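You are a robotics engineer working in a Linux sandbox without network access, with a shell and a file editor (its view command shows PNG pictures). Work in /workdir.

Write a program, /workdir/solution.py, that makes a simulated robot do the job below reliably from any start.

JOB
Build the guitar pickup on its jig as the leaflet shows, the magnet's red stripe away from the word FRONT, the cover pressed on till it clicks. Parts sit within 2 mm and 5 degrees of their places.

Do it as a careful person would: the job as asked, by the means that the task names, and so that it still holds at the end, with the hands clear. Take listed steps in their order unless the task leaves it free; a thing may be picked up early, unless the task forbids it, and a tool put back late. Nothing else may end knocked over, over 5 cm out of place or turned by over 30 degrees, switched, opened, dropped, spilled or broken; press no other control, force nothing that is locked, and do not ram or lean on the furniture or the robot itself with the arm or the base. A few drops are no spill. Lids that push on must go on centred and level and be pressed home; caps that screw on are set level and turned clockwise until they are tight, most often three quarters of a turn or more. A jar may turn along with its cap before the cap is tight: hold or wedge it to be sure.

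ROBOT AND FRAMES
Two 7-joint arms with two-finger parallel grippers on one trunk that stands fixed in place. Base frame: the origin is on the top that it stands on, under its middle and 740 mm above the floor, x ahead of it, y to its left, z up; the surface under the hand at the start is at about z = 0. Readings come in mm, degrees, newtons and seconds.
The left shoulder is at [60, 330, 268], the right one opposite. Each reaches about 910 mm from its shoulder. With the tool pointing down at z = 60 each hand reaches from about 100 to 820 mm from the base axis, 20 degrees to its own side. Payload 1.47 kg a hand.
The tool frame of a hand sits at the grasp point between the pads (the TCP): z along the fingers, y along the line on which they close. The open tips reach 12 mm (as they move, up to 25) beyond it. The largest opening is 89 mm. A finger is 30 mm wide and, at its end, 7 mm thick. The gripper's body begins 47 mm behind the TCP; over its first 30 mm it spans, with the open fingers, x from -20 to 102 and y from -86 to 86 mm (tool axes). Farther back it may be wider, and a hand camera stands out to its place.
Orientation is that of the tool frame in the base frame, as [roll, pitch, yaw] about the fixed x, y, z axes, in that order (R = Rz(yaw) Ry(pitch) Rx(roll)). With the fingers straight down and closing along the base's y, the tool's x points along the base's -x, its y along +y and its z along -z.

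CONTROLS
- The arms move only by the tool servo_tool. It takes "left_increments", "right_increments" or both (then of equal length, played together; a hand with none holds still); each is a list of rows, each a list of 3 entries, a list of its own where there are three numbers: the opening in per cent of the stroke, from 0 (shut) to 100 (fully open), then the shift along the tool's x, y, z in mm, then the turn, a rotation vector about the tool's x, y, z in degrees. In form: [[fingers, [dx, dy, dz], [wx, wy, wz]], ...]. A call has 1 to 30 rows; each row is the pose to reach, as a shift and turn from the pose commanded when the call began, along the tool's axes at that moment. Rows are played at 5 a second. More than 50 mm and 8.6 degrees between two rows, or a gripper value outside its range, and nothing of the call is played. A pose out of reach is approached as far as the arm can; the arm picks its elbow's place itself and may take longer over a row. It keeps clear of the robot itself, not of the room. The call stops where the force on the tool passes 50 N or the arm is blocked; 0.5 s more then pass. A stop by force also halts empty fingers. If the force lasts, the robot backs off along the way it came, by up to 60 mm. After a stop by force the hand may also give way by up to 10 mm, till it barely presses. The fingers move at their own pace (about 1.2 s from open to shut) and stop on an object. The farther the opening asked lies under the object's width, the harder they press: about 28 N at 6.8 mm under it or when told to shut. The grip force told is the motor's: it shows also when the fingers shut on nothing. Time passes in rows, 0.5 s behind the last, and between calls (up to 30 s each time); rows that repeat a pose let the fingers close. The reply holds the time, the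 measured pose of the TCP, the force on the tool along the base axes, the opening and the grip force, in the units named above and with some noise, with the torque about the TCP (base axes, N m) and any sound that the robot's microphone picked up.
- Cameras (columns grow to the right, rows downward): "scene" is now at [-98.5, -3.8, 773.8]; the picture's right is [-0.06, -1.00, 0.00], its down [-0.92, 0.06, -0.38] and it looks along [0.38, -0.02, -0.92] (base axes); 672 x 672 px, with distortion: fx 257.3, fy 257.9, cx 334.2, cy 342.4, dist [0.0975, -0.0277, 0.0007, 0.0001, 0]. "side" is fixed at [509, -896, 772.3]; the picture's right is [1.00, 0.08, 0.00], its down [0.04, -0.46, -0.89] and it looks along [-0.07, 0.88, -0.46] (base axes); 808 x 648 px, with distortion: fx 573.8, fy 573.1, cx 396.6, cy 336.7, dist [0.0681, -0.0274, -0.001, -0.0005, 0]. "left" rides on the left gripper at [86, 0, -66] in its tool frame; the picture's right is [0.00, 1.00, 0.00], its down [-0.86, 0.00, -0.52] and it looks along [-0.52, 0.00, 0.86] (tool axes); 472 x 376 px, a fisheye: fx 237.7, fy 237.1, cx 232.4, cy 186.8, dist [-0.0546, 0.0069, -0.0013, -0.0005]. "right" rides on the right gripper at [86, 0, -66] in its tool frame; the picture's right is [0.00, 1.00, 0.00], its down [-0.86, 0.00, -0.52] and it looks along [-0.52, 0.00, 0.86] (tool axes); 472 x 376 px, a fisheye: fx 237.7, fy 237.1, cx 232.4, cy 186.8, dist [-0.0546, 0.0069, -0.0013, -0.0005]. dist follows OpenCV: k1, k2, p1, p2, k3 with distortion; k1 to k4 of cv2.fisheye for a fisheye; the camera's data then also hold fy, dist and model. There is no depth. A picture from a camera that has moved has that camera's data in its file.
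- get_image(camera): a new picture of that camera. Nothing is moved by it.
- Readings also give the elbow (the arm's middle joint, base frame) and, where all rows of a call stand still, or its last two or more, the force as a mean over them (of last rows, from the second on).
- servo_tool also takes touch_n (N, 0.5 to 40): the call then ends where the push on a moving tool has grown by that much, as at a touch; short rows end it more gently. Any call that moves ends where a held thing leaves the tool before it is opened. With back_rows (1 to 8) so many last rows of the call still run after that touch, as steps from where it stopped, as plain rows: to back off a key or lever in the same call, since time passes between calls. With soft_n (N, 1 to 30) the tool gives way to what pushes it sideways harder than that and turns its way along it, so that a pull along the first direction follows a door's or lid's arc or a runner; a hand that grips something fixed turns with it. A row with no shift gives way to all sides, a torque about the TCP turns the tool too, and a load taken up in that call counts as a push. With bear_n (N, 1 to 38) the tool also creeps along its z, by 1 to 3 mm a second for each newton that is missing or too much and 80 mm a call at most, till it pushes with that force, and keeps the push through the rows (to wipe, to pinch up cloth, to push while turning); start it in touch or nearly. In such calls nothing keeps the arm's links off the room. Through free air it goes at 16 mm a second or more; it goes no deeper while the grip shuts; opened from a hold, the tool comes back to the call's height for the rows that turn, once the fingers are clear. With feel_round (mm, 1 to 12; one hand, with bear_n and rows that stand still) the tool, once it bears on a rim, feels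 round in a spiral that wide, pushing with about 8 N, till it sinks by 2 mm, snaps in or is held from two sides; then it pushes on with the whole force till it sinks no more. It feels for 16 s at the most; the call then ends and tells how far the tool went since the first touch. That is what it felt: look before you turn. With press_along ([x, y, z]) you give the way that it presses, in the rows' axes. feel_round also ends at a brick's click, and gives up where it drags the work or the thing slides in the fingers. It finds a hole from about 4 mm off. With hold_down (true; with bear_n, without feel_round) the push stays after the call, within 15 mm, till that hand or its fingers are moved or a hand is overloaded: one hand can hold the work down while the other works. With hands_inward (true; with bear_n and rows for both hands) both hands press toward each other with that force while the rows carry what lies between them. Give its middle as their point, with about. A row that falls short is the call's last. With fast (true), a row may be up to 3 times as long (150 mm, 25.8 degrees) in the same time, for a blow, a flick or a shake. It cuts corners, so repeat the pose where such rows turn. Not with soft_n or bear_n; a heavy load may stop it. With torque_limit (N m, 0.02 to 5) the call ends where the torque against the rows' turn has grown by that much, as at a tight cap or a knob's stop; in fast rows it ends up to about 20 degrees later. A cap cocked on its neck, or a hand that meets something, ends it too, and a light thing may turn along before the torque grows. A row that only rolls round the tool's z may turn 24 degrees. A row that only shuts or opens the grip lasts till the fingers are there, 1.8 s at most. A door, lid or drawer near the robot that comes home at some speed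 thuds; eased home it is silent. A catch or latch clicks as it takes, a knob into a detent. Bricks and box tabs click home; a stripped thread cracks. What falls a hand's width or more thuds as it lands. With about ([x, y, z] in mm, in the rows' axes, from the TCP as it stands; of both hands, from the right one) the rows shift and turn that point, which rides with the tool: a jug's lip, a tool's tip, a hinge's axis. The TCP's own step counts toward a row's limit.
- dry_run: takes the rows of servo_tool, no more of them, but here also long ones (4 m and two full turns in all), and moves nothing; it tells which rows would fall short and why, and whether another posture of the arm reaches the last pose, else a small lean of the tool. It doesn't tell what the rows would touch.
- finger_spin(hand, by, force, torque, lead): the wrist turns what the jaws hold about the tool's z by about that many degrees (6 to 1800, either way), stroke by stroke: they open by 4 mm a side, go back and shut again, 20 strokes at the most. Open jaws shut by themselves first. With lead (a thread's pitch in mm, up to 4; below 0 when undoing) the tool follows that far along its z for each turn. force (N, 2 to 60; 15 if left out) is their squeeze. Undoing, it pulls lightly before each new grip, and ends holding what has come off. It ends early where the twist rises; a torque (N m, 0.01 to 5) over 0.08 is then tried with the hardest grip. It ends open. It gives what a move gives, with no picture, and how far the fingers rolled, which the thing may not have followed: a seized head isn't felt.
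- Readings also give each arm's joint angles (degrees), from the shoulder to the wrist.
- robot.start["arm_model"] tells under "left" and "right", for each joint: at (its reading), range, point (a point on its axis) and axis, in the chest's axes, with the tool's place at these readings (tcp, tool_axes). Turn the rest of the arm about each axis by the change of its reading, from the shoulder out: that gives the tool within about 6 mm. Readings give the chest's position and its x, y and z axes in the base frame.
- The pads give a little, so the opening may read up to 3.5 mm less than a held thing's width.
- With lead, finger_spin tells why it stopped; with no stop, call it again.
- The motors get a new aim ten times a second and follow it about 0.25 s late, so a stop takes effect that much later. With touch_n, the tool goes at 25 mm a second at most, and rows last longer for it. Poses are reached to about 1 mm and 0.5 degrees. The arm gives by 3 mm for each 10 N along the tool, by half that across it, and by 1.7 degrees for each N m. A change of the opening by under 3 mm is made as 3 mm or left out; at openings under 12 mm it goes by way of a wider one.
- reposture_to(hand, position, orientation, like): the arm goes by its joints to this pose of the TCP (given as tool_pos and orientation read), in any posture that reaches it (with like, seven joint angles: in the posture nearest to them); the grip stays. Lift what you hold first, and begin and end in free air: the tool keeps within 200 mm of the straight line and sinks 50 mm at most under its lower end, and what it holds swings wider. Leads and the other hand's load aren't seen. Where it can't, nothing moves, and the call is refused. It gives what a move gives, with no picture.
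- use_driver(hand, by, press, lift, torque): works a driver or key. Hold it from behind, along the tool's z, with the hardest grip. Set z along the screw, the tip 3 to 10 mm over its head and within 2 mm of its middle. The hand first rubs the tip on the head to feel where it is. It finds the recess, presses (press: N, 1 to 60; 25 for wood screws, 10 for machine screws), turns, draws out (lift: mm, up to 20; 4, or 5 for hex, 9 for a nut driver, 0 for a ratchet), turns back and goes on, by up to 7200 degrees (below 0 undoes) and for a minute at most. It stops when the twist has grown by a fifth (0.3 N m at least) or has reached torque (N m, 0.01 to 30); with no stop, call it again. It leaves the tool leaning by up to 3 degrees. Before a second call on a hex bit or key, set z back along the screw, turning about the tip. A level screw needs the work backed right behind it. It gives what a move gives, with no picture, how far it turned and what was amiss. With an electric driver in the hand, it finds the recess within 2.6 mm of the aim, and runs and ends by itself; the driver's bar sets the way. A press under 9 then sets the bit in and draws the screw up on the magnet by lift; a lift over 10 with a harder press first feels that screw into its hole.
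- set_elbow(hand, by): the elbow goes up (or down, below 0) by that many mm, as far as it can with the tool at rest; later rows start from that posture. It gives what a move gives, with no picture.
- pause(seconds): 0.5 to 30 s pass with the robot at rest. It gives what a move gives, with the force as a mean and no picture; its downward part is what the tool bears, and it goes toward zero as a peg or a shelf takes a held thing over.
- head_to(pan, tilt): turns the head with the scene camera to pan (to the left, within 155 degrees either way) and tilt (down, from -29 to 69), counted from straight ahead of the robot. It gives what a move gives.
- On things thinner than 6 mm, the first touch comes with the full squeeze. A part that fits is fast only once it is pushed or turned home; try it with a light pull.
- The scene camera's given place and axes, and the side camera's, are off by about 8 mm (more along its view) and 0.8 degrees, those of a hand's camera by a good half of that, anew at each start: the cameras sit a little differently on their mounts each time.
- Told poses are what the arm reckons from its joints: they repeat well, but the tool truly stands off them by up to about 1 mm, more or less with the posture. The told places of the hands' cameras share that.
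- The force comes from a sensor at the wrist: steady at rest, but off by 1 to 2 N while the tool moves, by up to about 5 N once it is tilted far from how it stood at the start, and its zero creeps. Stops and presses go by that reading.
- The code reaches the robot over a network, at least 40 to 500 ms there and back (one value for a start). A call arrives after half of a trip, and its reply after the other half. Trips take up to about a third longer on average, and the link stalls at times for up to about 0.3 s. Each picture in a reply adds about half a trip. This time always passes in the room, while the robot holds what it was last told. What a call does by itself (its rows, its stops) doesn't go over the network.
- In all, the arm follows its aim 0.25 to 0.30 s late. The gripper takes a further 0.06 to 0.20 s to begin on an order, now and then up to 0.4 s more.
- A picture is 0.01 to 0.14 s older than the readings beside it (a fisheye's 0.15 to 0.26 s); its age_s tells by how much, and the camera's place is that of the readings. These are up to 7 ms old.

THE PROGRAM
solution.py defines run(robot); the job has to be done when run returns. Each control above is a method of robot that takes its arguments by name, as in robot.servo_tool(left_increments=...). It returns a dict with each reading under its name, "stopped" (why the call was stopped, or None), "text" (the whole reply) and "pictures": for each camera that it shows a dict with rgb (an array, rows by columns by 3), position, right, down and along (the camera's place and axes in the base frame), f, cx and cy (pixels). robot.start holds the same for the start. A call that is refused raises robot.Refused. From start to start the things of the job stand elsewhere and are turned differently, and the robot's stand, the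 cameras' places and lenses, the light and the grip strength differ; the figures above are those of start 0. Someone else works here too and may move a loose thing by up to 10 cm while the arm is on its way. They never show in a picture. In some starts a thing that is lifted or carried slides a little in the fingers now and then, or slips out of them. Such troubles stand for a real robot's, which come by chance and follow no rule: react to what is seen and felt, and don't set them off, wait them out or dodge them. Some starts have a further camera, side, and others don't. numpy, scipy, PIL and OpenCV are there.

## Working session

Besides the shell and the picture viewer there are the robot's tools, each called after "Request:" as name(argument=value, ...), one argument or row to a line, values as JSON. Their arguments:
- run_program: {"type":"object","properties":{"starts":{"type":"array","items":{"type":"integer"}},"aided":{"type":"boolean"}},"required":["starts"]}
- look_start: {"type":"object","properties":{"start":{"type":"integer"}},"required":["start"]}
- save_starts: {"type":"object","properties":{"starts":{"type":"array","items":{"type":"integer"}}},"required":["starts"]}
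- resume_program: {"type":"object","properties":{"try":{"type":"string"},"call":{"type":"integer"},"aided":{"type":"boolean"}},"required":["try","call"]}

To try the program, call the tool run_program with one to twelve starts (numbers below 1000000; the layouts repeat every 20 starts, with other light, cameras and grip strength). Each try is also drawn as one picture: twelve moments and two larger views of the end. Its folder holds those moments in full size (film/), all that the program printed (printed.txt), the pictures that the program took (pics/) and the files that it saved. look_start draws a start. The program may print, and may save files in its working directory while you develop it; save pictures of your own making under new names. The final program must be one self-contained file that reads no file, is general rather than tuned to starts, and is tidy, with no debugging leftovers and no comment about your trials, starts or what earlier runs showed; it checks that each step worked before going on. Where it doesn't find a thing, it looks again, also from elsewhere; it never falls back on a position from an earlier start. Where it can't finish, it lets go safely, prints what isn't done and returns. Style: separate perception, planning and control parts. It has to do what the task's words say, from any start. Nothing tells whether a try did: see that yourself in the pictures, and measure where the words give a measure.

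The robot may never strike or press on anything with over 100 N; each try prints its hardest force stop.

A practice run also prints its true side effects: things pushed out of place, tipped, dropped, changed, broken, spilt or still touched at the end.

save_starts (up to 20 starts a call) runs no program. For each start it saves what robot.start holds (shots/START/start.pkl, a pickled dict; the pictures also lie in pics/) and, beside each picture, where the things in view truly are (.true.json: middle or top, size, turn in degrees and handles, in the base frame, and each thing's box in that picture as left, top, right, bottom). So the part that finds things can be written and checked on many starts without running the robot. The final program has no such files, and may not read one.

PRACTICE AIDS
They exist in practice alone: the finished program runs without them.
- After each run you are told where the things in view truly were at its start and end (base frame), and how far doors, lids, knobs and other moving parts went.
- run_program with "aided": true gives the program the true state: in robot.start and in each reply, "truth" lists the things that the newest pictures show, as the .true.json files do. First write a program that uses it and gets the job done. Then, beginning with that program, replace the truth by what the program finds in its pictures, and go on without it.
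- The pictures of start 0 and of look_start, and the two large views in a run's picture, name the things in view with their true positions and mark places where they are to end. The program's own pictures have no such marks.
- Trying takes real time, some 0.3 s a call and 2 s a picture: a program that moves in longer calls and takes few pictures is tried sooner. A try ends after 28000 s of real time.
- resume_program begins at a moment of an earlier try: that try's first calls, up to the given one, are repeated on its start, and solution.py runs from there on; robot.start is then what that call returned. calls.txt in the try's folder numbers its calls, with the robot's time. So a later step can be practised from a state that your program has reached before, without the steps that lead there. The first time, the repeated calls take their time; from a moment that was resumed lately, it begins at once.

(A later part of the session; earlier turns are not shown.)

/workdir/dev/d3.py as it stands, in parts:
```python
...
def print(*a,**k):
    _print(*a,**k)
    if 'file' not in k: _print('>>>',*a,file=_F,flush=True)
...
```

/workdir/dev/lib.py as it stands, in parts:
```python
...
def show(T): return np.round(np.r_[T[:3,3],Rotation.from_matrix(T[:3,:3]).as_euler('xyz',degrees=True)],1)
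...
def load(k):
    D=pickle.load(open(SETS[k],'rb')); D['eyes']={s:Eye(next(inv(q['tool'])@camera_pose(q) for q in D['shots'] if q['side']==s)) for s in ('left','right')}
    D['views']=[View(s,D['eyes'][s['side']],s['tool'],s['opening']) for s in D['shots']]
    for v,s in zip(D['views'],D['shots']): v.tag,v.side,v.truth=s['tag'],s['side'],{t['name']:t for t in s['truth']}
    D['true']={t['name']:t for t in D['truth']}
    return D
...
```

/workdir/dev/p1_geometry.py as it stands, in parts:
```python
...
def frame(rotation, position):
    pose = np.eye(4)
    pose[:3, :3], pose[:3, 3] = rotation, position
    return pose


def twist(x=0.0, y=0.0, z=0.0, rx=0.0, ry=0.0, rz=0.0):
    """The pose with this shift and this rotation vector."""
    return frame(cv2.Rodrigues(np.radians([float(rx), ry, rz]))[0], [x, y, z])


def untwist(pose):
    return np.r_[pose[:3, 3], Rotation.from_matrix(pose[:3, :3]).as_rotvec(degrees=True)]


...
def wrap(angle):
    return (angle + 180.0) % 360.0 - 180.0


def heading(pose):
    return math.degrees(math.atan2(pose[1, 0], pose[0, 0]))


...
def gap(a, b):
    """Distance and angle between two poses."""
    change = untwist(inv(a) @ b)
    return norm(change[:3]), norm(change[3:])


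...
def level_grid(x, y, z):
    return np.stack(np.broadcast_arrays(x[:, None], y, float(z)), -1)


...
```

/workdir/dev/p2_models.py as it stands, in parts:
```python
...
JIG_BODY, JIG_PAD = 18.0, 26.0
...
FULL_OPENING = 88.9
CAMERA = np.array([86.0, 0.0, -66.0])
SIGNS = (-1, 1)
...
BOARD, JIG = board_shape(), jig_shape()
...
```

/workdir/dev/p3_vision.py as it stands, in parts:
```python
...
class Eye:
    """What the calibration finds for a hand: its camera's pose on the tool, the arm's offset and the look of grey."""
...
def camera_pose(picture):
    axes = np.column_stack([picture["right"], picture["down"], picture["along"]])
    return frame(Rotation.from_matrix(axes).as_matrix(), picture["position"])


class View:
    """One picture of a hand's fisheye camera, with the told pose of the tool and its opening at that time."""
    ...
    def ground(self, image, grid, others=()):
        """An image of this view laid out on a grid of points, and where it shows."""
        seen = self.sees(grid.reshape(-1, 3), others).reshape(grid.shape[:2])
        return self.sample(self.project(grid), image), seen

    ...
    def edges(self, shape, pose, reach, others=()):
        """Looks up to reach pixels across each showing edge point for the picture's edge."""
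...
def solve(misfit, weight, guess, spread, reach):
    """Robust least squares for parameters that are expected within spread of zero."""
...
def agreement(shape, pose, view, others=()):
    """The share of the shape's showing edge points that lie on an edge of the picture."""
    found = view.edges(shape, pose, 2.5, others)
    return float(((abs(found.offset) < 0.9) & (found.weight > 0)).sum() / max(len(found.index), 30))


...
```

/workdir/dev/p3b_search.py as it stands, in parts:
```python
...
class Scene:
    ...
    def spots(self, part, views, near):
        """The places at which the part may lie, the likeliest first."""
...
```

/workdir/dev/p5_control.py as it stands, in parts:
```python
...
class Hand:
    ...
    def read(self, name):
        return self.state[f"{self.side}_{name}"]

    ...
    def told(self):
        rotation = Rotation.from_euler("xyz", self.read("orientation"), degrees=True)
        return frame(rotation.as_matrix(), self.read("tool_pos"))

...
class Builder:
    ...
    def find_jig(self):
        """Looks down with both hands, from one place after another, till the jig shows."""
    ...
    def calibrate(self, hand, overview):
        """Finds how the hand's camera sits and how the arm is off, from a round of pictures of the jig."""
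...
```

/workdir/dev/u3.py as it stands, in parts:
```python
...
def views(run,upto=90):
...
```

```bash
cd /workdir/dev; export OMP_NUM_THREADS=1 OPENBLAS_NUM_THREADS=1
cat > cl.py <<'E'
exec(open('/workdir/dev/rb.py').read())
MOUNT=frame(Rotation.from_matrix(np.column_stack([[0,1,0],[-0.856,0,-0.517],[-0.517,0,0.856]])).as_matrix(),CAMERA)
def first_views(d,count=14):
    eyes={s:Eye(MOUNT.copy()) for s in ('left','right')}; V=[]
    fs=sorted(glob.glob(d+'/pics/*.png'),key=lambda f:int(os.path.basename(f).split('_')[0]))
    for f in fs:
        n,s=os.path.basename(f)[:-4].split('_')
        if int(n) and s in eyes and len(V)<count:
            j=json.load(open(f[:-3]+'json')); j['rgb']=np.array(Image.open(f).convert('RGB'))
            v=View(j,eyes[s],camera_pose(j)@inv(MOUNT),FULL_OPENING); v.side=s; v.id=int(n); V.append(v)
    return V
def usable(V): return len(V)>=14 and [v.side[0] for v in V[:14]]==list('rl'+'r'*6+'l'*6) and V[3].told[2,3]>150
RUNS={}
for d in sorted(glob.glob('/workdir/runs/0[2-9]*')):
    if os.path.isdir(d+'/pics') and len(os.listdir(d+'/pics'))>60 and not os.path.basename(d).startswith('038'): RUNS[int(d.split('start')[1].split('_')[0])]=d
E
cat > u7.py <<'E'
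exec(open('/workdir/dev/cl.py').read())
out={}
for k,d in sorted(RUNS.items())[int(sys.argv[1])::2]:
    V=first_views(d)
    if not usable(V): print(k,'skip'); continue
    J=find_jig(V[:2]); msg=f'{k:3d}'
    for h in (0,1):
        vs=[V[h]]+V[2+6*h:8+6*h]; t=J.copy(); t[2,3]=8.5
        t0=time.time(); t=calibrate(JIG,t,vs); t1=time.time()-t0; m1=V[h].eye.mount.copy()
        t=calibrate(JIG,frame(twist(rz=heading(t))[:3,:3],t[:3,3]),vs); m=V[h].eye.mount
        a=[agreement(JIG,t,v) for v in vs]; out[k,h]=(t,m.copy(),a); J=twist(*t[:2,3],9,rz=heading(t))
        e=untwist(inv(MOUNT)@m); z=untwist(m@inv(MOUNT))[5]
        msg+=f' | yaw {heading(t)+90:5.2f} mz {z:5.2f} {np.round(e,1)} moved {gap(m,m1)[0]:.1f} a {np.mean(a):.2f} {min(a):.2f}'
    print(msg,f'{t1:.1f}s',flush=True)
pickle.dump(out,open(f'ref{sys.argv[1]}.pkl','wb'))
E
(python u7.py 0 > u7a.txt 2>&1 &) ; python u7.py 1 > u7b.txt 2>&1; sleep 8; cat u7a.txt u7b.txt | sort -n | tr -s ' ' | cut -c1-170
```

```text
 20 | yaw -0.28 mz 0.46 [ 4.2 2.7 3.2 -0.4 -0.3 0.3] moved 0.0 a 0.95 0.88 | yaw -0.04 mz -0.36 [ 1.6 -3. 11.1 0.3 0.4 -0.2] moved 0.0 a 0.95 0.83 0.2s
 21 | yaw -0.16 mz 0.57 [ 1.8 -2.2 -4.5 -0.1 -0.4 0.4] moved 0.0 a 0.95 0.82 | yaw -0.08 mz -0.17 [ 8. 2. 5.1 -0.6 0.2 -0.1] moved 0.0 a 0.95 0.80 0.2s
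 22 | yaw 0.00 mz 0.13 [ 1.4 -6.1 -9.1 -0.5 -0. 0.1] moved 0.0 a 0.95 0.87 | yaw 0.07 mz -0.57 [-0.2 2.1 8.7 -0. 0.3 -0.5] moved 0.0 a 0.94 0.82 0.3s
 23 | yaw -0.04 mz -0.14 [-1.4 1.6 1.6 -0.1 0. -0.1] moved 0.0 a 0.94 0.84 | yaw 0.38 mz -0.36 [ 2.4 -2.2 5.1 -0.4 0.1 -0.4] moved 0.0 a 0.95 0.87 0.2s
 24 | yaw 0.06 mz 0.21 [-2.9 -4.3 -2.5 -0.2 0.3 0.4] moved 0.0 a 0.93 0.82 | yaw 0.01 mz 0.28 [-0.9 -2. -1.8 -0.1 0.4 0.6] moved 0.0 a 0.93 0.72 0.2s
 25 | yaw -0.19 mz 0.25 [-0.9 -4.1 2.2 -0.6 -0. 0.3] moved 0.0 a 0.94 0.86 | yaw -0.01 mz -0.37 [-2.2 4.2 3.4 -0. 0.3 -0.3] moved 0.0 a 0.93 0.69 0.2s
 26 | yaw -0.32 mz -0.06 [-2. 0.9 6.1 -0.1 0.4 0.2] moved 0.0 a 0.94 0.90 | yaw 0.21 mz -0.76 [ 0.4 1.2 2.3 -0. 1. -0.3] moved 0.0 a 0.96 0.78 0.2s
 27 | yaw -0.06 mz 0.25 [ 6.6 3. 3. -0.4 0.4 0.5] moved 0.0 a 0.94 0.84 | yaw 0.48 mz -0.22 [ 1.5 -4.1 -3. 0.1 0.3 -0.1] moved 0.0 a 0.97 0.93 0.2s
 28 | yaw -0.07 mz -0.16 [ 1. 1.6 -1.4 0. -0.2 -0.3] moved 0.0 a 0.93 0.80 | yaw 0.13 mz -0.64 [-0.9 2.2 -8.4 -0.1 0.2 -0.6] moved 0.0 a 0.94 0.83 0.2s
 29 | yaw 0.05 mz 0.21 [ -0.9 -3.9 -11.4 0.3 0.3 0.4] moved 0.0 a 0.96 0.89 | yaw 0.55 mz -0.74 [-4.1 0.4 8.9 -0.1 0.7 -0.4] moved 0.0 a 0.94 0.86 0.2s
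 30 | yaw -0.40 mz 0.03 [ 1.2 -4.7 11.2 0.2 0.3 0.2] moved 0.0 a 0.96 0.93 | yaw 0.01 mz 0.10 [-2.2 0.9 -3.4 -0.1 0.1 0.2] moved 0.0 a 0.95 0.77 0.2s
 31 | yaw -0.05 mz 0.03 [ 5.4 -1.7 6.2 0. 0. 0.1] moved 0.0 a 0.94 0.77 | yaw 0.01 mz -0.14 [ 5. 3.9 -3.2 -0.1 0.1 -0.1] moved 0.0 a 0.93 0.69 0.2s
 32 | yaw 0.08 mz 0.02 [-0.2 -4.3 -2.7 0. 0.1 0.1] moved 0.0 a 0.95 0.91 | yaw 0.00 mz 0.22 [ 0.5 -3.3 4.7 -0.6 -0. 0.2] moved 0.0 a 0.96 0.91 0.3s
 33 | yaw -0.25 mz -0.03 [ 2.4 0.4 3.1 -0.3 0.4 0.2] moved 0.0 a 0.92 0.83 | yaw 0.10 mz 0.41 [-0.3 -1.2 -0.2 0.1 -0.2 0.3] moved 0.0 a 0.95 0.87 0.2s
 34 | yaw -0.14 mz 0.33 [ 8.5 0.1 7.6 0.3 -0.1 0.3] moved 0.0 a 0.90 0.83 | yaw 0.05 mz -0.10 [ 1.2 -0.1 6.3 -0. -0.1 -0.2] moved 0.0 a 0.97 0.91 0.3s
 35 | yaw 0.00 mz -0.75 [ 0.2 -2.4 -1.2 -0.7 0.6 -0.5] moved 0.0 a 0.95 0.87 | yaw -0.07 mz -0.56 [ 0.5 -5.4 2.1 0.1 0.9 -0.1] moved 0.0 a 0.95 0.88 0.3s
 36 | yaw -0.08 mz -0.30 [ 3.8 -1.5 6.5 -0.5 0.3 -0.2] moved 0.0 a 0.94 0.83 | yaw -0.03 mz 0.03 [ 1.8 -0.5 4.7 0.2 -0.7 -0.4] moved 0.0 a 0.94 0.77 0.3s
 37 | yaw -0.17 mz 0.02 [ 0.2 3.5 -3.8 -0.2 0. 0. ] moved 0.0 a 0.94 0.82 | yaw 0.21 mz -0.73 [-5.1 0.9 -6.6 0.1 0.1 -0.8] moved 0.0 a 0.92 0.86 0.3s
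 38 | yaw -0.19 mz 0.01 [ 1.2 -3.1 -4.5 -0.5 -0. -0. ] moved 0.0 a 0.92 0.83 | yaw 0.26 mz -0.96 [-2.2 0.7 4.5 -0.2 0.4 -0.9] moved 0.0 a 0.93 0.86 0.3s
 39 | yaw -0.11 mz 0.07 [-0.7 -0.9 7.4 -0.2 0.1 0.2] moved 0.0 a 0.93 0.79 | yaw 0.08 mz -0.65 [ 0.5 3.5 -6.4 -0.5 0.4 -0.5] moved 0.0 a 0.94 0.80 0.3s
 40 | yaw 0.02 mz -0.08 [-2.5 -4.4 1.6 -0. 0. -0.1] moved 0.0 a 0.95 0.88 | yaw -0.03 mz -0.72 [-3. -1. 7. 0. 0.8 -0.4] moved 0.0 a 0.93 0.81 0.3s
 41 | yaw -0.31 mz 0.25 [ 0. 0.5 -2.2 -0. -0.2 0.2] moved 0.0 a 0.95 0.86 | yaw 0.11 mz -0.27 [ 4.3 -6.4 1.1 -0.1 0.4 -0.1] moved 0.0 a 0.96 0.89 0.3s
 42 | yaw 0.17 mz -0.26 [ 1. 3.5 4.9 -0.2 0.3 -0.1] moved 0.0 a 0.92 0.76 | yaw 0.16 mz -0.14 [ 1.1 -3.9 -8.8 0.6 0.1 -0.1] moved 0.0 a 0.95 0.83 0.3s
 43 | yaw -0.29 mz 0.17 [ 0.7 3.3 2.8 -0. 0.1 0.3] moved 0.0 a 0.93 0.83 | yaw 0.03 mz -0.19 [ 1.6 0. -6.1 0. -0.1 -0.3] moved 0.0 a 0.92 0.80 0.3s
 44 | yaw 0.10 mz 0.38 [-3.6 0.4 -1.9 -0.2 -0.4 0.2] moved 0.0 a 0.92 0.73 | yaw -0.04 mz 0.52 [-0.4 4.6 -5.2 -0. -0.3 0.4] moved 0.0 a 0.91 0.73 0.3s
 45 | yaw -0.14 mz 0.01 [ 0.6 0.1 -0.8 -0.2 -0.2 -0.1] moved 0.0 a 0.94 0.83 | yaw -0.24 mz 0.12 [-3.3 -1.7 2.4 -0.1 0. 0.2] moved 0.0 a 0.93 0.79 0.2s
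 46 | yaw 0.13 mz -0.41 [-1.9 3.1 1.2 -0.2 0.4 -0.2] moved 0.0 a 0.91 0.79 | yaw 0.24 mz -0.31 [ 0.8 1.5 -8.6 -0.1 -0.1 -0.4] moved 0.0 a 0.95 0.82 0.3s
 47 | yaw -0.11 mz 0.24 [ 2.8 2. -0.3 0.2 0.2 0.4] moved 0.0 a 0.94 0.88 | yaw 0.07 mz -0.38 [-0.1 -1.3 -2.4 -0.2 0.4 -0.2] moved 0.0 a 0.94 0.76 0.3s
 48 | yaw -1.01 mz 1.13 [ 0.8 -4.5 -7.6 -0.7 -0.4 1.1] moved 0.0 a 0.95 0.86 | yaw 0.20 mz 0.06 [-1.3 -4.5 -0.8 -0.4 -0.2 -0.1] moved 0.0 a 0.93 0.82 0.3s
 49 | yaw 0.12 mz -0.61 [-4. 2. -5.2 -0.1 0.4 -0.5] moved 0.0 a 0.94 0.85 | yaw -0.17 mz 0.49 [-0.2 0.4 7.9 -0.1 0.1 0.6] moved 0.0 a 0.93 0.83 0.3s
 50 | yaw -0.12 mz -0.47 [-3.2 0.9 -0.5 -0. 0.4 -0.3] moved 0.0 a 0.91 0.52 | yaw -0.13 mz 0.12 [-1.8 -1.6 0.8 -0.1 -0.1 0.1] moved 0.0 a 0.96 0.80 0.3s
 51 | yaw -0.06 mz -0.07 [ 2.7 3.5 -0.6 -1. 0.2 0. ] moved 0.0 a 0.95 0.80 | yaw 0.02 mz -0.37 [ 2.7 0. 3.7 0. -0. -0.5] moved 0.0 a 0.95 0.86 0.3s
 52 | yaw -0.17 mz -0.34 [ 2.7 -2.4 -4.7 -0.3 0.5 -0.1] moved 0.0 a 0.97 0.95 | yaw 0.19 mz -0.71 [-5.3 -0.9 4.3 -0.7 0.1 -0.8] moved 0.0 a 0.94 0.82 0.3s
 53 | yaw -0.14 mz 0.19 [-0.4 -0.6 -0.5 -0.4 -0.2 0.1] moved 0.0 a 0.96 0.87 | yaw -0.21 mz -0.18 [ 2.6 1. -8.1 -0.1 0. -0.2] moved 0.0 a 0.95 0.83 0.3s
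 54 | yaw -0.12 mz 0.08 [-0.7 -2. 4.6 -0.3 0.4 0.3] moved 0.0 a 0.89 0.79 | yaw 0.03 mz -0.22 [-1.2 -5.5 -2.3 -0.4 0.1 -0.2] moved 0.0 a 0.93 0.84 0.2s
 55 | yaw -0.02 mz 0.29 [-1.5 -1.5 4.6 -0.5 -0.1 0.3] moved 0.0 a 0.94 0.89 | yaw 0.07 mz -0.12 [-0.7 5.1 -4.9 0.3 0.2 -0. ] moved 0.0 a 0.95 0.84 0.2s
 56 | yaw -0.06 mz 0.24 [-1.6 -1.7 -0.4 0. 0.4 0.5] moved 0.0 a 0.98 0.96 | yaw -0.16 mz 0.02 [-1.4 2.4 -2.7 0.2 0.4 0.3] moved 0.0 a 0.92 0.76 0.2s
 57 | yaw -0.42 mz 0.37 [ 4.6 -2.4 -8.5 -0.3 0.4 0.7] moved 0.0 a 0.95 0.87 | yaw 0.21 mz -0.40 [ 0.9 -1.8 0.3 0.1 0.4 -0.2] moved 0.0 a 0.95 0.89 0.2s
 58 | yaw -0.21 mz -0.07 [ 1.7 -4.1 0.6 -0.3 0.4 0.2] moved 0.0 a 0.96 0.91 | yaw 0.53 mz -0.80 [ 1.6 -0.7 -0.4 -0.5 0.6 -0.6] moved 0.0 a 0.92 0.81 0.3s
 59 | yaw 0.15 mz 0.13 [ 3. 3.5 -9.5 0.1 0.4 0.4] moved 0.0 a 0.93 0.66 | yaw -0.04 mz -0.02 [-4.5 2.2 -8.1 -0.6 0.5 0.3] moved 0.0 a 0.96 0.87 0.2s
 60 | yaw 0.02 mz 0.21 [ 3.7 -0.1 10.5 -0.2 -0.3 0.1] moved 0.0 a 0.89 0.72 | yaw -0.34 mz 0.56 [ 3.2 1.6 1.4 -0.7 -0.3 0.5] moved 0.0 a 0.92 0.82 0.3s
 61 | yaw 0.03 mz -0.42 [-0.6 -4.4 3.1 -0.6 0.1 -0.4] moved 0.0 a 0.94 0.83 | yaw -0.01 mz 0.27 [ 3.7 3.7 3.3 -0.3 -0. 0.3] moved 0.0 a 0.91 0.72 0.2s
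 62 | yaw -0.03 mz -0.12 [-1.1 -4.6 0.6 -0.4 0.3 0. ] moved 0.0 a 0.93 0.84 | yaw 0.05 mz 0.32 [ 1.4 3.6 -10.6 -0.4 0.2 0.5] moved 0.0 a 0.90 0.60 0.3s
 63 | yaw -0.25 mz -0.17 [ 1.1 0.5 6. 0. -0.1 -0.3] moved 0.0 a 0.95 0.89 | yaw 0.18 mz -0.27 [-2.7 0.8 -0.2 0.3 0.6 0. ] moved 0.0 a 0.93 0.84 0.3s
 64 | yaw 0.03 mz -0.33 [-1.3 -1.3 -7.2 0.2 0. -0.4] moved 0.0 a 0.92 0.82 | yaw 0.08 mz -0.27 [-2.4 1.2 -0.8 0. 0.1 -0.3] moved 0.0 a 0.94 0.83 0.3s
 65 | yaw -0.07 mz -0.79 [ 4.6 -0.7 4.6 -0.3 0.3 -0.7] moved 0.0 a 0.94 0.76 | yaw 0.03 mz 0.09 [-0.6 -0.8 9.1 -0.2 -0.2 0. ] moved 0.0 a 0.95 0.83 0.3s
 66 | yaw -0.02 mz -0.07 [ 1.3 1.3 -3.3 -0.2 0.1 -0. ] moved 0.0 a 0.88 0.65 | yaw 0.36 mz -0.47 [ 2.9 -1.8 -1.2 0.3 0.7 -0.1] moved 0.0 a 0.91 0.76 0.2s
 67 | yaw 0.24 mz -0.86 [-5.1 -1.1 10.1 0.1 0.4 -0.7] moved 0.0 a 0.87 0.48 | yaw 0.50 mz -1.17 [ 0.1 -3.4 -2.7 0.1 0.8 -0.9] moved 0.0 a 0.95 0.88 0.3s
 68 | yaw 0.19 mz -0.04 [-3.7 -0.1 -3.5 -0.7 -0.2 -0.2] moved 0.0 a 0.90 0.78 | yaw -0.06 mz 0.52 [-3.2 -5.3 0.1 -0.1 -0.1 0.6] moved 0.0 a 0.92 0.67 0.3s
 69 | yaw -0.04 mz -0.08 [ 3.6 -1.7 -4.5 0.1 -0.1 -0.2] moved 0.0 a 0.95 0.90 | yaw 0.34 mz -0.35 [ 2.5 4.8 -3.4 -0.5 0.1 -0.3] moved 0.0 a 0.95 0.84 0.3s
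 70 | yaw 0.18 mz -0.10 [-3.1 -3.8 -3.2 -1. -0.2 -0.2] moved 0.0 a 0.94 0.84 | yaw -0.02 mz -0.11 [ 1.9 1.6 11.1 -0. -0. -0.1] moved 0.0 a 0.95 0.78 0.3s
 71 | yaw -0.23 mz -0.15 [-0.4 -4.1 -6.6 0.6 0. -0.2] moved 0.1 a 0.96 0.88 | yaw -0.06 mz -0.05 [ 1.4 0.9 1.3 -0.2 -0.2 -0.2] moved 0.0 a 0.94 0.77 0.2s
 72 | yaw -0.03 mz -0.28 [ 0.2 2.4 1.5 -0.1 0.2 -0.2] moved 0.0 a 0.93 0.76 | yaw 0.07 mz -0.27 [ 1.3 4.3 3.2 0. 0.4 -0.1] moved 0.0 a 0.95 0.81 0.2s
 73 | yaw 0.05 mz 0.10 [-3.8 1.6 6. -0.4 0.2 0.3] moved 0.0 a 0.90 0.73 | yaw 0.06 mz 0.02 [ 0.8 2. 5.9 -0.4 0.1 0.1] moved 0.0 a 0.92 0.76 0.2s
 74 | yaw -0.39 mz -0.02 [ 1.7 -2.3 -1.7 -0.3 -0.2 -0.1] moved 0.0 a 0.95 0.86 | yaw -0.29 mz 0.13 [-4.2 4.8 4.4 -0.6 0.1 0.2] moved 0.0 a 0.93 0.79 0.2s
 75 | yaw -0.17 mz 0.49 [-0.4 3.9 -1.2 -0.3 0.3 0.8] moved 0.0 a 0.94 0.76 | yaw 0.07 mz 0.28 [-0. 3.8 -5.2 -0.5 0.1 0.4] moved 0.0 a 0.95 0.84 0.2s
 76 | yaw -0.31 mz 0.26 [-0.7 -4.1 1.8 -0.2 0.1 0.4] moved 0.0 a 0.96 0.92 | yaw 0.21 mz -0.25 [ 2.6 -3.9 -1.7 0.1 0.3 -0.1] moved 0.0 a 0.90 0.80 0.2s
 77 | yaw -0.17 mz 0.38 [-0.1 1. 1.1 0. 0.3 0.6] moved 0.0 a 0.92 0.76 | yaw -0.01 mz -0.26 [ 3.8 -2.6 9.5 -0.3 0.3 -0.1] moved 0.0 a 0.96 0.86 0.2s
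 78 | yaw -0.08 mz 0.12 [-2. -1.5 7.5 -0.2 0.5 0.5] moved 0.0 a 0.94 0.86 | yaw 0.18 mz -0.43 [-2.8 -3. 0.3 -0. 0.2 -0.4] moved 0.0 a 0.94 0.87 0.2s
 79 | yaw 0.10 mz 0.27 [-1.2 -3.1 1.7 -0.3 -0.4 0.1] moved 0.0 a 0.95 0.88 | yaw -0.17 mz -0.16 [ 1.2 -4.6 9.7 -0.5 -0.1 -0.2] moved 0.0 a 0.93 0.79 0.3s
100 | yaw -0.35 mz -0.09 [ -2.2 7.2 -10.4 -0.2 -0.1 -0.1] moved 0.0 a 0.95 0.88 | yaw -0.02 mz -0.06 [ 2.4 -0.7 15.8 0.1 0.6 0.3] moved 0.0 a 0.93 0.74 0.3s
101 | yaw 0.06 mz 0.39 [-3.6 -1.7 -1.3 -0.4 0.2 0.6] moved 0.0 a 0.91 0.78 | yaw -0.14 mz -0.43 [-0.8 -0.4 2. 0. 0.5 -0.2] moved 0.0 a 0.91 0.78 0.3s
102 | yaw -0.30 mz 0.13 [ 6.1 -1.7 2.8 -0.4 0.3 0.4] moved 0.0 a 0.94 0.80 | yaw -0.08 mz -0.42 [ 0.8 -0.2 5.8 -0.2 0.4 -0.2] moved 0.0 a 0.94 0.80 0.3s
103 | yaw -0.04 mz -0.20 [-1. -0.8 2.1 0.2 0.1 -0.2] moved 0.0 a 0.92 0.81 | yaw 0.18 mz -0.36 [ -2.7 -2.3 -11. 0.1 0.1 -0.4] moved 0.0 a 0.90 0.73 0.2s
104 | yaw 0.33 mz -0.37 [-1.5 -1.2 0.3 0.3 -0.1 -0.5] moved 0.0 a 0.91 0.70 | yaw 0.02 mz -0.13 [ 1.3 0.6 -4. -0.3 -0.1 -0.2] moved 0.0 a 0.96 0.89 0.3s
105 | yaw -0.30 mz 0.03 [ 0. 1. 2.7 -0.2 0.5 0.3] moved 0.0 a 0.90 0.74 | yaw 0.04 mz -0.21 [-0.2 -0.5 -6.9 0. 0.1 -0.2] moved 0.0 a 0.95 0.87 0.2s
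106 | yaw 0.15 mz 0.53 [ 2.8 -3.9 -11.3 -0.5 -0.5 0.3] moved 0.0 a 0.93 0.70 | yaw -0.18 mz -0.06 [ 2. 2.2 1.4 -0.1 -0.3 -0.2] moved 0.0 a 0.93 0.73 0.3s
107 | yaw -0.40 mz 0.59 [ 5.9 1.5 -5.9 -0. -0.3 0.5] moved 0.0 a 0.90 0.67 | yaw -0.00 mz -0.05 [-0.7 0.9 1.6 -0.8 -0.1 -0.1] moved 0.0 a 0.93 0.68 0.2s
108 | yaw -0.16 mz 0.26 [-1.8 0.9 -3.9 -0.9 -0. 0.3] moved 0.0 a 0.95 0.79 | yaw -0.02 mz -0.20 [-1.1 3.3 -1.7 -0.3 0.3 -0. ] moved 0.0 a 0.95 0.82 0.3s
109 | yaw -0.02 mz 0.26 [-3.8 3. -7.8 0.2 0.1 0.4] moved 0.0 a 0.95 0.87 | yaw -0.12 mz -0.29 [ 4.2 -3.5 -12.1 -0.7 0.1 -0.2] moved 0.0 a 0.94 0.87 0.3s
110 | yaw 0.41 mz -0.23 [-0. -6.9 -1.2 -0.3 -0.1 -0.3] moved 0.0 a 0.93 0.79 | yaw 0.11 mz 0.25 [ 2. -1.2 5.7 -0.4 -0.4 0. ] moved 0.0 a 0.94 0.76 0.3s
111 | yaw -0.01 mz -0.18 [ 0.4 -6.1 -11.3 0.3 -0.5 -0.5] moved 0.4 a 0.96 0.88 | yaw -0.00 mz 0.22 [-7. -2.4 -5.2 0. 0.2 0.4] moved 0.0 a 0.94 0.76 0.3s
112 | yaw -0.12 mz 0.19 [ 2.9 0.9 -1.2 -0.4 -0.2 0.1] moved 0.0 a 0.93 0.84 | yaw 0.26 mz -0.82 [-3.1 2.3 -2.5 -0.2 0.5 -0.7] moved 0.0 a 0.92 0.74 0.3s
113 | yaw 0.27 mz 0.14 [-3. -0.8 5.5 -0.3 0.2 0.3] moved 0.0 a 0.93 0.82 | yaw 0.19 mz -0.11 [ 1.1 -3. 1.1 -0.7 0.4 0.1] moved 0.0 a 0.95 0.81 0.3s
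114 | yaw 0.32 mz -0.47 [-5.8 -2.9 -3. -0.7 0.1 -0.5] moved 0.0 a 0.94 0.82 | yaw -0.12 mz -0.09 [-3. -1.7 -1.2 -0.1 -0.1 -0.1] moved 0.0 a 0.95 0.85 0.3s
115 | yaw -0.34 mz 0.43 [-3.2 0.7 -5.6 -0.6 -0. 0.5] moved 0.0 a 0.96 0.92 | yaw 0.08 mz -0.17 [-4.7 -1.7 1.8 0.4 0.5 0.1] moved 0.0 a 0.95 0.89 0.3s
116 | yaw -0.03 mz 0.17 [-0.7 -0.9 3.2 0.1 -0.2 0.1] moved 0.0 a 0.93 0.79 | yaw 0.28 mz 0.02 [-2.6 -4. -2.9 -0.3 -0.1 -0. ] moved 0.0 a 0.93 0.80 0.2s
117 | yaw -0.66 mz 0.77 [-2.9 -4. 2.8 0.2 0.1 1. ] moved 0.0 a 0.86 0.70 | yaw 0.07 mz -0.03 [ 0.9 0.9 0.9 -0.7 0.5 0.3] moved 0.0 a 0.92 0.80 0.2s
118 | yaw -0.11 mz -0.36 [ 3. 3.2 -8.5 -0.6 0.5 -0.1] moved 0.0 a 0.93 0.86 | yaw 0.22 mz -0.50 [ 2.1 4.1 -2.2 0.3 -0.2 -0.7] moved 0.0 a 0.91 0.83 0.2s
119 | yaw -0.14 mz -0.26 [ 0.6 3.5 -2.7 -0.4 0.1 -0.2] moved 0.0 a 0.90 0.82 | yaw -0.18 mz 0.14 [ 5.6 -0.3 5.8 -0. 0.4 0.4] moved 0.0 a 0.94 0.86 0.2s
```

```bash
cd /workdir/dev; export OMP_NUM_THREADS=1 OPENBLAS_NUM_THREADS=1
cat > u8.py <<'E'
exec(open('/workdir/dev/cl.py').read())
REF={**pickle.load(open('ref0.pkl','rb')),**pickle.load(open('ref1.pkl','rb'))}
def fit(shape,pose,views,nominal,reaches):
    spread = [20, 20, 0.01, 0.3, 0.3, 5] + [8, 8, 12, 1, 1, 1]
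    eye, change = views[0].eye, np.zeros(12); eye.mount=nominal
    for reach in reaches:
        found = [view.edges(shape, pose @ twist(*change[:6]), reach) for view in views]
        def misfit(trial):
            moved, mount = pose @ twist(*trial[:6]), nominal @ twist(*trial[6:])
            return np.concatenate([e.misfit(v, shape, inv(v.told @ mount) @ moved) for e, v in zip(found, views)])
        change = solve(misfit, np.concatenate([e.weight for e in found]), change, spread, reach)
        eye.mount = nominal @ twist(*change[6:])
    pose=pose @ twist(*change[:6])
    return np.mean([agreement(shape,pose,v) for v in views]),pose,eye.mount
OLD=(14, 12, 9, 7, 5, 4, 3, 2, 2, 1.5); LONG=(30,26,22,18,15,12,10,8,6,5,4,3,2,2,1.5); LONG2=(20,20,16,16,12,12,9,9,7,7,5,4,3,2,2,1.5)
rng=np.random.default_rng(int(sys.argv[1])); C={}
for k,d in sorted(RUNS.items())[int(sys.argv[1])::4]:
    V=first_views(d)
    for rep in range(3):
        noms=[REF[k,h][1]@twist(*rng.normal(size=6)*[6,6,11,.6,.6,.6]) for h in (0,1)]
        for h in (0,1): V[h].eye.mount=noms[h]
        J=find_jig(V[:2])
        if J is None or abs(wrap(heading(J)+90))>8 or norm(J[:2,3]-REF[k,0][0][:2,3])>30: print(k,'NOJIG',J if J is None else show(J),[np.round(untwist(inv(REF[k,h][1])@noms[h]),1) for h in (0,1)]); continue
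        vs=[V[0]]+V[2:8]; J[2,3]=8.5; res={}
        res['old']=fit(JIG,J,vs,noms[0],OLD); res['long']=fit(JIG,J,vs,noms[0],LONG); res['long2']=fit(JIG,J,vs,noms[0],LONG2)
        ok={n:gap(r[2],REF[k,0][1])[0]<0.6 for n,r in res.items()}
        for n in ok: C.setdefault(n,[]).append(ok[n])
        if not ok['long']:
            m=max((fit(JIG,J,vs,noms[0]@twist(*12*s*a),LONG) for s in SIGNS for a in np.eye(3)),key=first)
            print(k,np.round(untwist(inv(REF[k,0][1])@noms[0]),1),round(res['long'][0],2),'multi',round(m[0],2),round(gap(m[2],REF[k,0][1])[0],1),flush=True)
print({n:(sum(v),len(v)) for n,v in C.items()})
E
(python u8.py 0 > u8a.txt 2>&1 &) ; python u8.py 1 > u8b.txt 2>&1; sleep 10; cat u8a.txt u8b.txt
```

```text
24 [-2.6 -7.  19.1 -0.3  0.2 -0.2] 0.32 multi 0.93 0.0
28 [ 6.  -3.7 20.  -0.8 -0.4  0.6] 0.58 multi 0.93 0.0
64 [ 9.6 -6.6  4.   0.3 -0.2  0.4] 0.36 multi 0.92 0.0
104 [-6.9 -8.2 -2.5  1.4  0.2  0.5] 0.41 multi 0.43 20.0
112 [-3.6  4.6 26.3 -1.  -0.5  0.7] 0.26 multi 0.45 10.0
{'old': (np.int64(37), 60), 'long': (np.int64(55), 60), 'long2': (np.int64(51), 60)}
21 [-16.3 -11.3  -1.9  -0.3   0.1   0.1] 0.3 multi 0.39 18.4
33 NOJIG [227.9  66.1   9.    0.   -0.  -89.1] [array([  9.1,  -9.1, -27.1,   0.4,   1.5,  -0.6]), array([-7.5,  3.5, -9.2, -0.3, -0.2,  0.3])]
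77 [ -8.9 -11.9 -14.3  -0.3  -0.3   0.4] 0.36 multi 0.92 0.0
113 [ -1.4 -12.7   2.   -0.4  -1.3   0.1] 0.41 multi 0.93 0.0
117 [ -4.4  -8.2 -18.6  -0.3  -0.3  -0.4] 0.24 multi 0.3 36.7
{'old': (np.int64(38), 59), 'long': (np.int64(55), 59), 'long2': (np.int64(52), 59)}
```

```bash
cd /workdir/dev; export OMP_NUM_THREADS=1 OPENBLAS_NUM_THREADS=1
python - <<'E'
s=open('u8.py').read()
a=s.index("        res['old']"); b=s.index("print({n")
s=s[:a]+'''        def wide_first():
            _,p,m=fit(JIG,J,[v for v in vs if v.told[2,3]>150],noms[0],(24,20,16,12,9,6,4))
            return fit(JIG,twist(*p[:3,3],rz=heading(p)),vs,m,OLD)
        def blobs():
            V[0].eye.mount=noms[0]
            grid=level_grid(J[0,3]+np.arange(-130,130,2.),J[1,3]+np.arange(-130,130,2.),J[2,3]+JIG_BODY/2); spots=[]
            for v in vs:
                tones,seen=v.ground(v.tones,grid); blue=seen&(tones[...,1]<-0.35)&(tones[...,2]<-0.15)
                blue=cv2.morphologyEx(blue.astype(np.uint8),cv2.MORPH_OPEN,np.ones((5,5),np.uint8))>0
                spots.append(cv2.minAreaRect(grid[blue][:,:2].astype(np.float32))[0])
            A=np.vstack([np.c_[np.eye(2),-v.told[:2,:2]] for v in vs]); x=np.linalg.lstsq(A,np.ravel(spots))[0]
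            p=J.copy(); p[:2,3]=x[:2]; E.append(p[:2,3]-REF[k,0][0][:2,3])
            return fit(JIG,p,vs,twist(*x[2:])@noms[0],(20,17)+OLD)
        res['wide']=wide_first(); res['blobs']=blobs()
        ok={n:gap(r[2],REF[k,0][1])[0]<0.6 for n,r in res.items()}
        for n in ok: C.setdefault(n,[]).append(ok[n])
        if not all(ok.values()): print(k,np.round(untwist(inv(REF[k,0][1])@noms[0]),1),{n:round(r[0],2) for n,r in res.items()},flush=True)
print(np.mean(E,0),np.std(E,0),abs(np.array(E)).max(0))
'''+s[b:]
s=s.replace("C={}","C={}; E=[]")
open('u9.py','w').write(s)
E
(python u9.py 0 > u8a.txt 2>&1 &) ; python u9.py 1 > u8b.txt 2>&1; sleep 5; cat u8a.txt u8b.txt
```

```text
28 [ 6.  -3.7 20.  -0.8 -0.4  0.6] {'wide': np.float64(0.39), 'blobs': np.float64(0.93)}
48 [  0.2  -4.5 -14.2   0.9   0.3  -0.2] {'wide': np.float64(0.4), 'blobs': np.float64(0.95)}
52 [ 7.2  3.8  6.1 -2.3  0.2 -0. ] {'wide': np.float64(0.42), 'blobs': np.float64(0.98)}
64 [ 9.6 -6.6  4.   0.3 -0.2  0.4] {'wide': np.float64(0.38), 'blobs': np.float64(0.92)}
68 [ 6.5  7.7 -5.9  0.1  0.3 -0. ] {'wide': np.float64(0.9), 'blobs': np.float64(0.36)}
104 [-6.9 -8.2 -2.5  1.4  0.2  0.5] {'wide': np.float64(0.37), 'blobs': np.float64(0.91)}
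112 [-3.6  4.6 26.3 -1.  -0.5  0.7] {'wide': np.float64(0.38), 'blobs': np.float64(0.92)}
112 [  2.   -7.3 -11.8   0.8   0.2   0.1] {'wide': np.float64(0.34), 'blobs': np.float64(0.92)}
[ 0.82 -3.93] [6.68 3.96] [46.78 11.45]
{'wide': (np.int64(53), 60), 'blobs': (np.int64(59), 60)}
21 [-16.3 -11.3  -1.9  -0.3   0.1   0.1] {'wide': np.float64(0.39), 'blobs': np.float64(0.95)}
33 [10.5 -0.7 -7.6  0.1 -0.1  0.5] {'wide': np.float64(0.39), 'blobs': np.float64(0.92)}
33 NOJIG [227.9  66.1   9.    0.   -0.  -89.1] [array([  9.1,  -9.1, -27.1,   0.4,   1.5,  -0.6]), array([-7.5,  3.5, -9.2, -0.3, -0.2,  0.3])]
49 [  5.2  -0.2 -19.6   0.4   0.5  -0.3] {'wide': np.float64(0.37), 'blobs': np.float64(0.94)}
57 [-3.3  5.3 -0.1 -1.   0.5  0.2] {'wide': np.float64(0.53), 'blobs': np.float64(0.95)}
61 [ 4.   6.  -8.1 -0.   0.   0.7] {'wide': np.float64(0.43), 'blobs': np.float64(0.94)}
77 [ -8.9 -11.9 -14.3  -0.3  -0.3   0.4] {'wide': np.float64(0.45), 'blobs': np.float64(0.92)}
105 [-10.9  -7.5  -1.4   0.2   0.4  -0.2] {'wide': np.float64(0.41), 'blobs': np.float64(0.91)}
113 [ -1.4 -12.7   2.   -0.4  -1.3   0.1] {'wide': np.float64(0.34), 'blobs': np.float64(0.93)}
117 [ -4.4  -8.2 -18.6  -0.3  -0.3  -0.4] {'wide': np.float64(0.3), 'blobs': np.float64(0.86)}
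[ 2.16 -2.31] [2.17 3.32] [ 6.61 10.15]
{'wide': (np.int64(50), 59), 'blobs': (np.int64(59), 59)}
```

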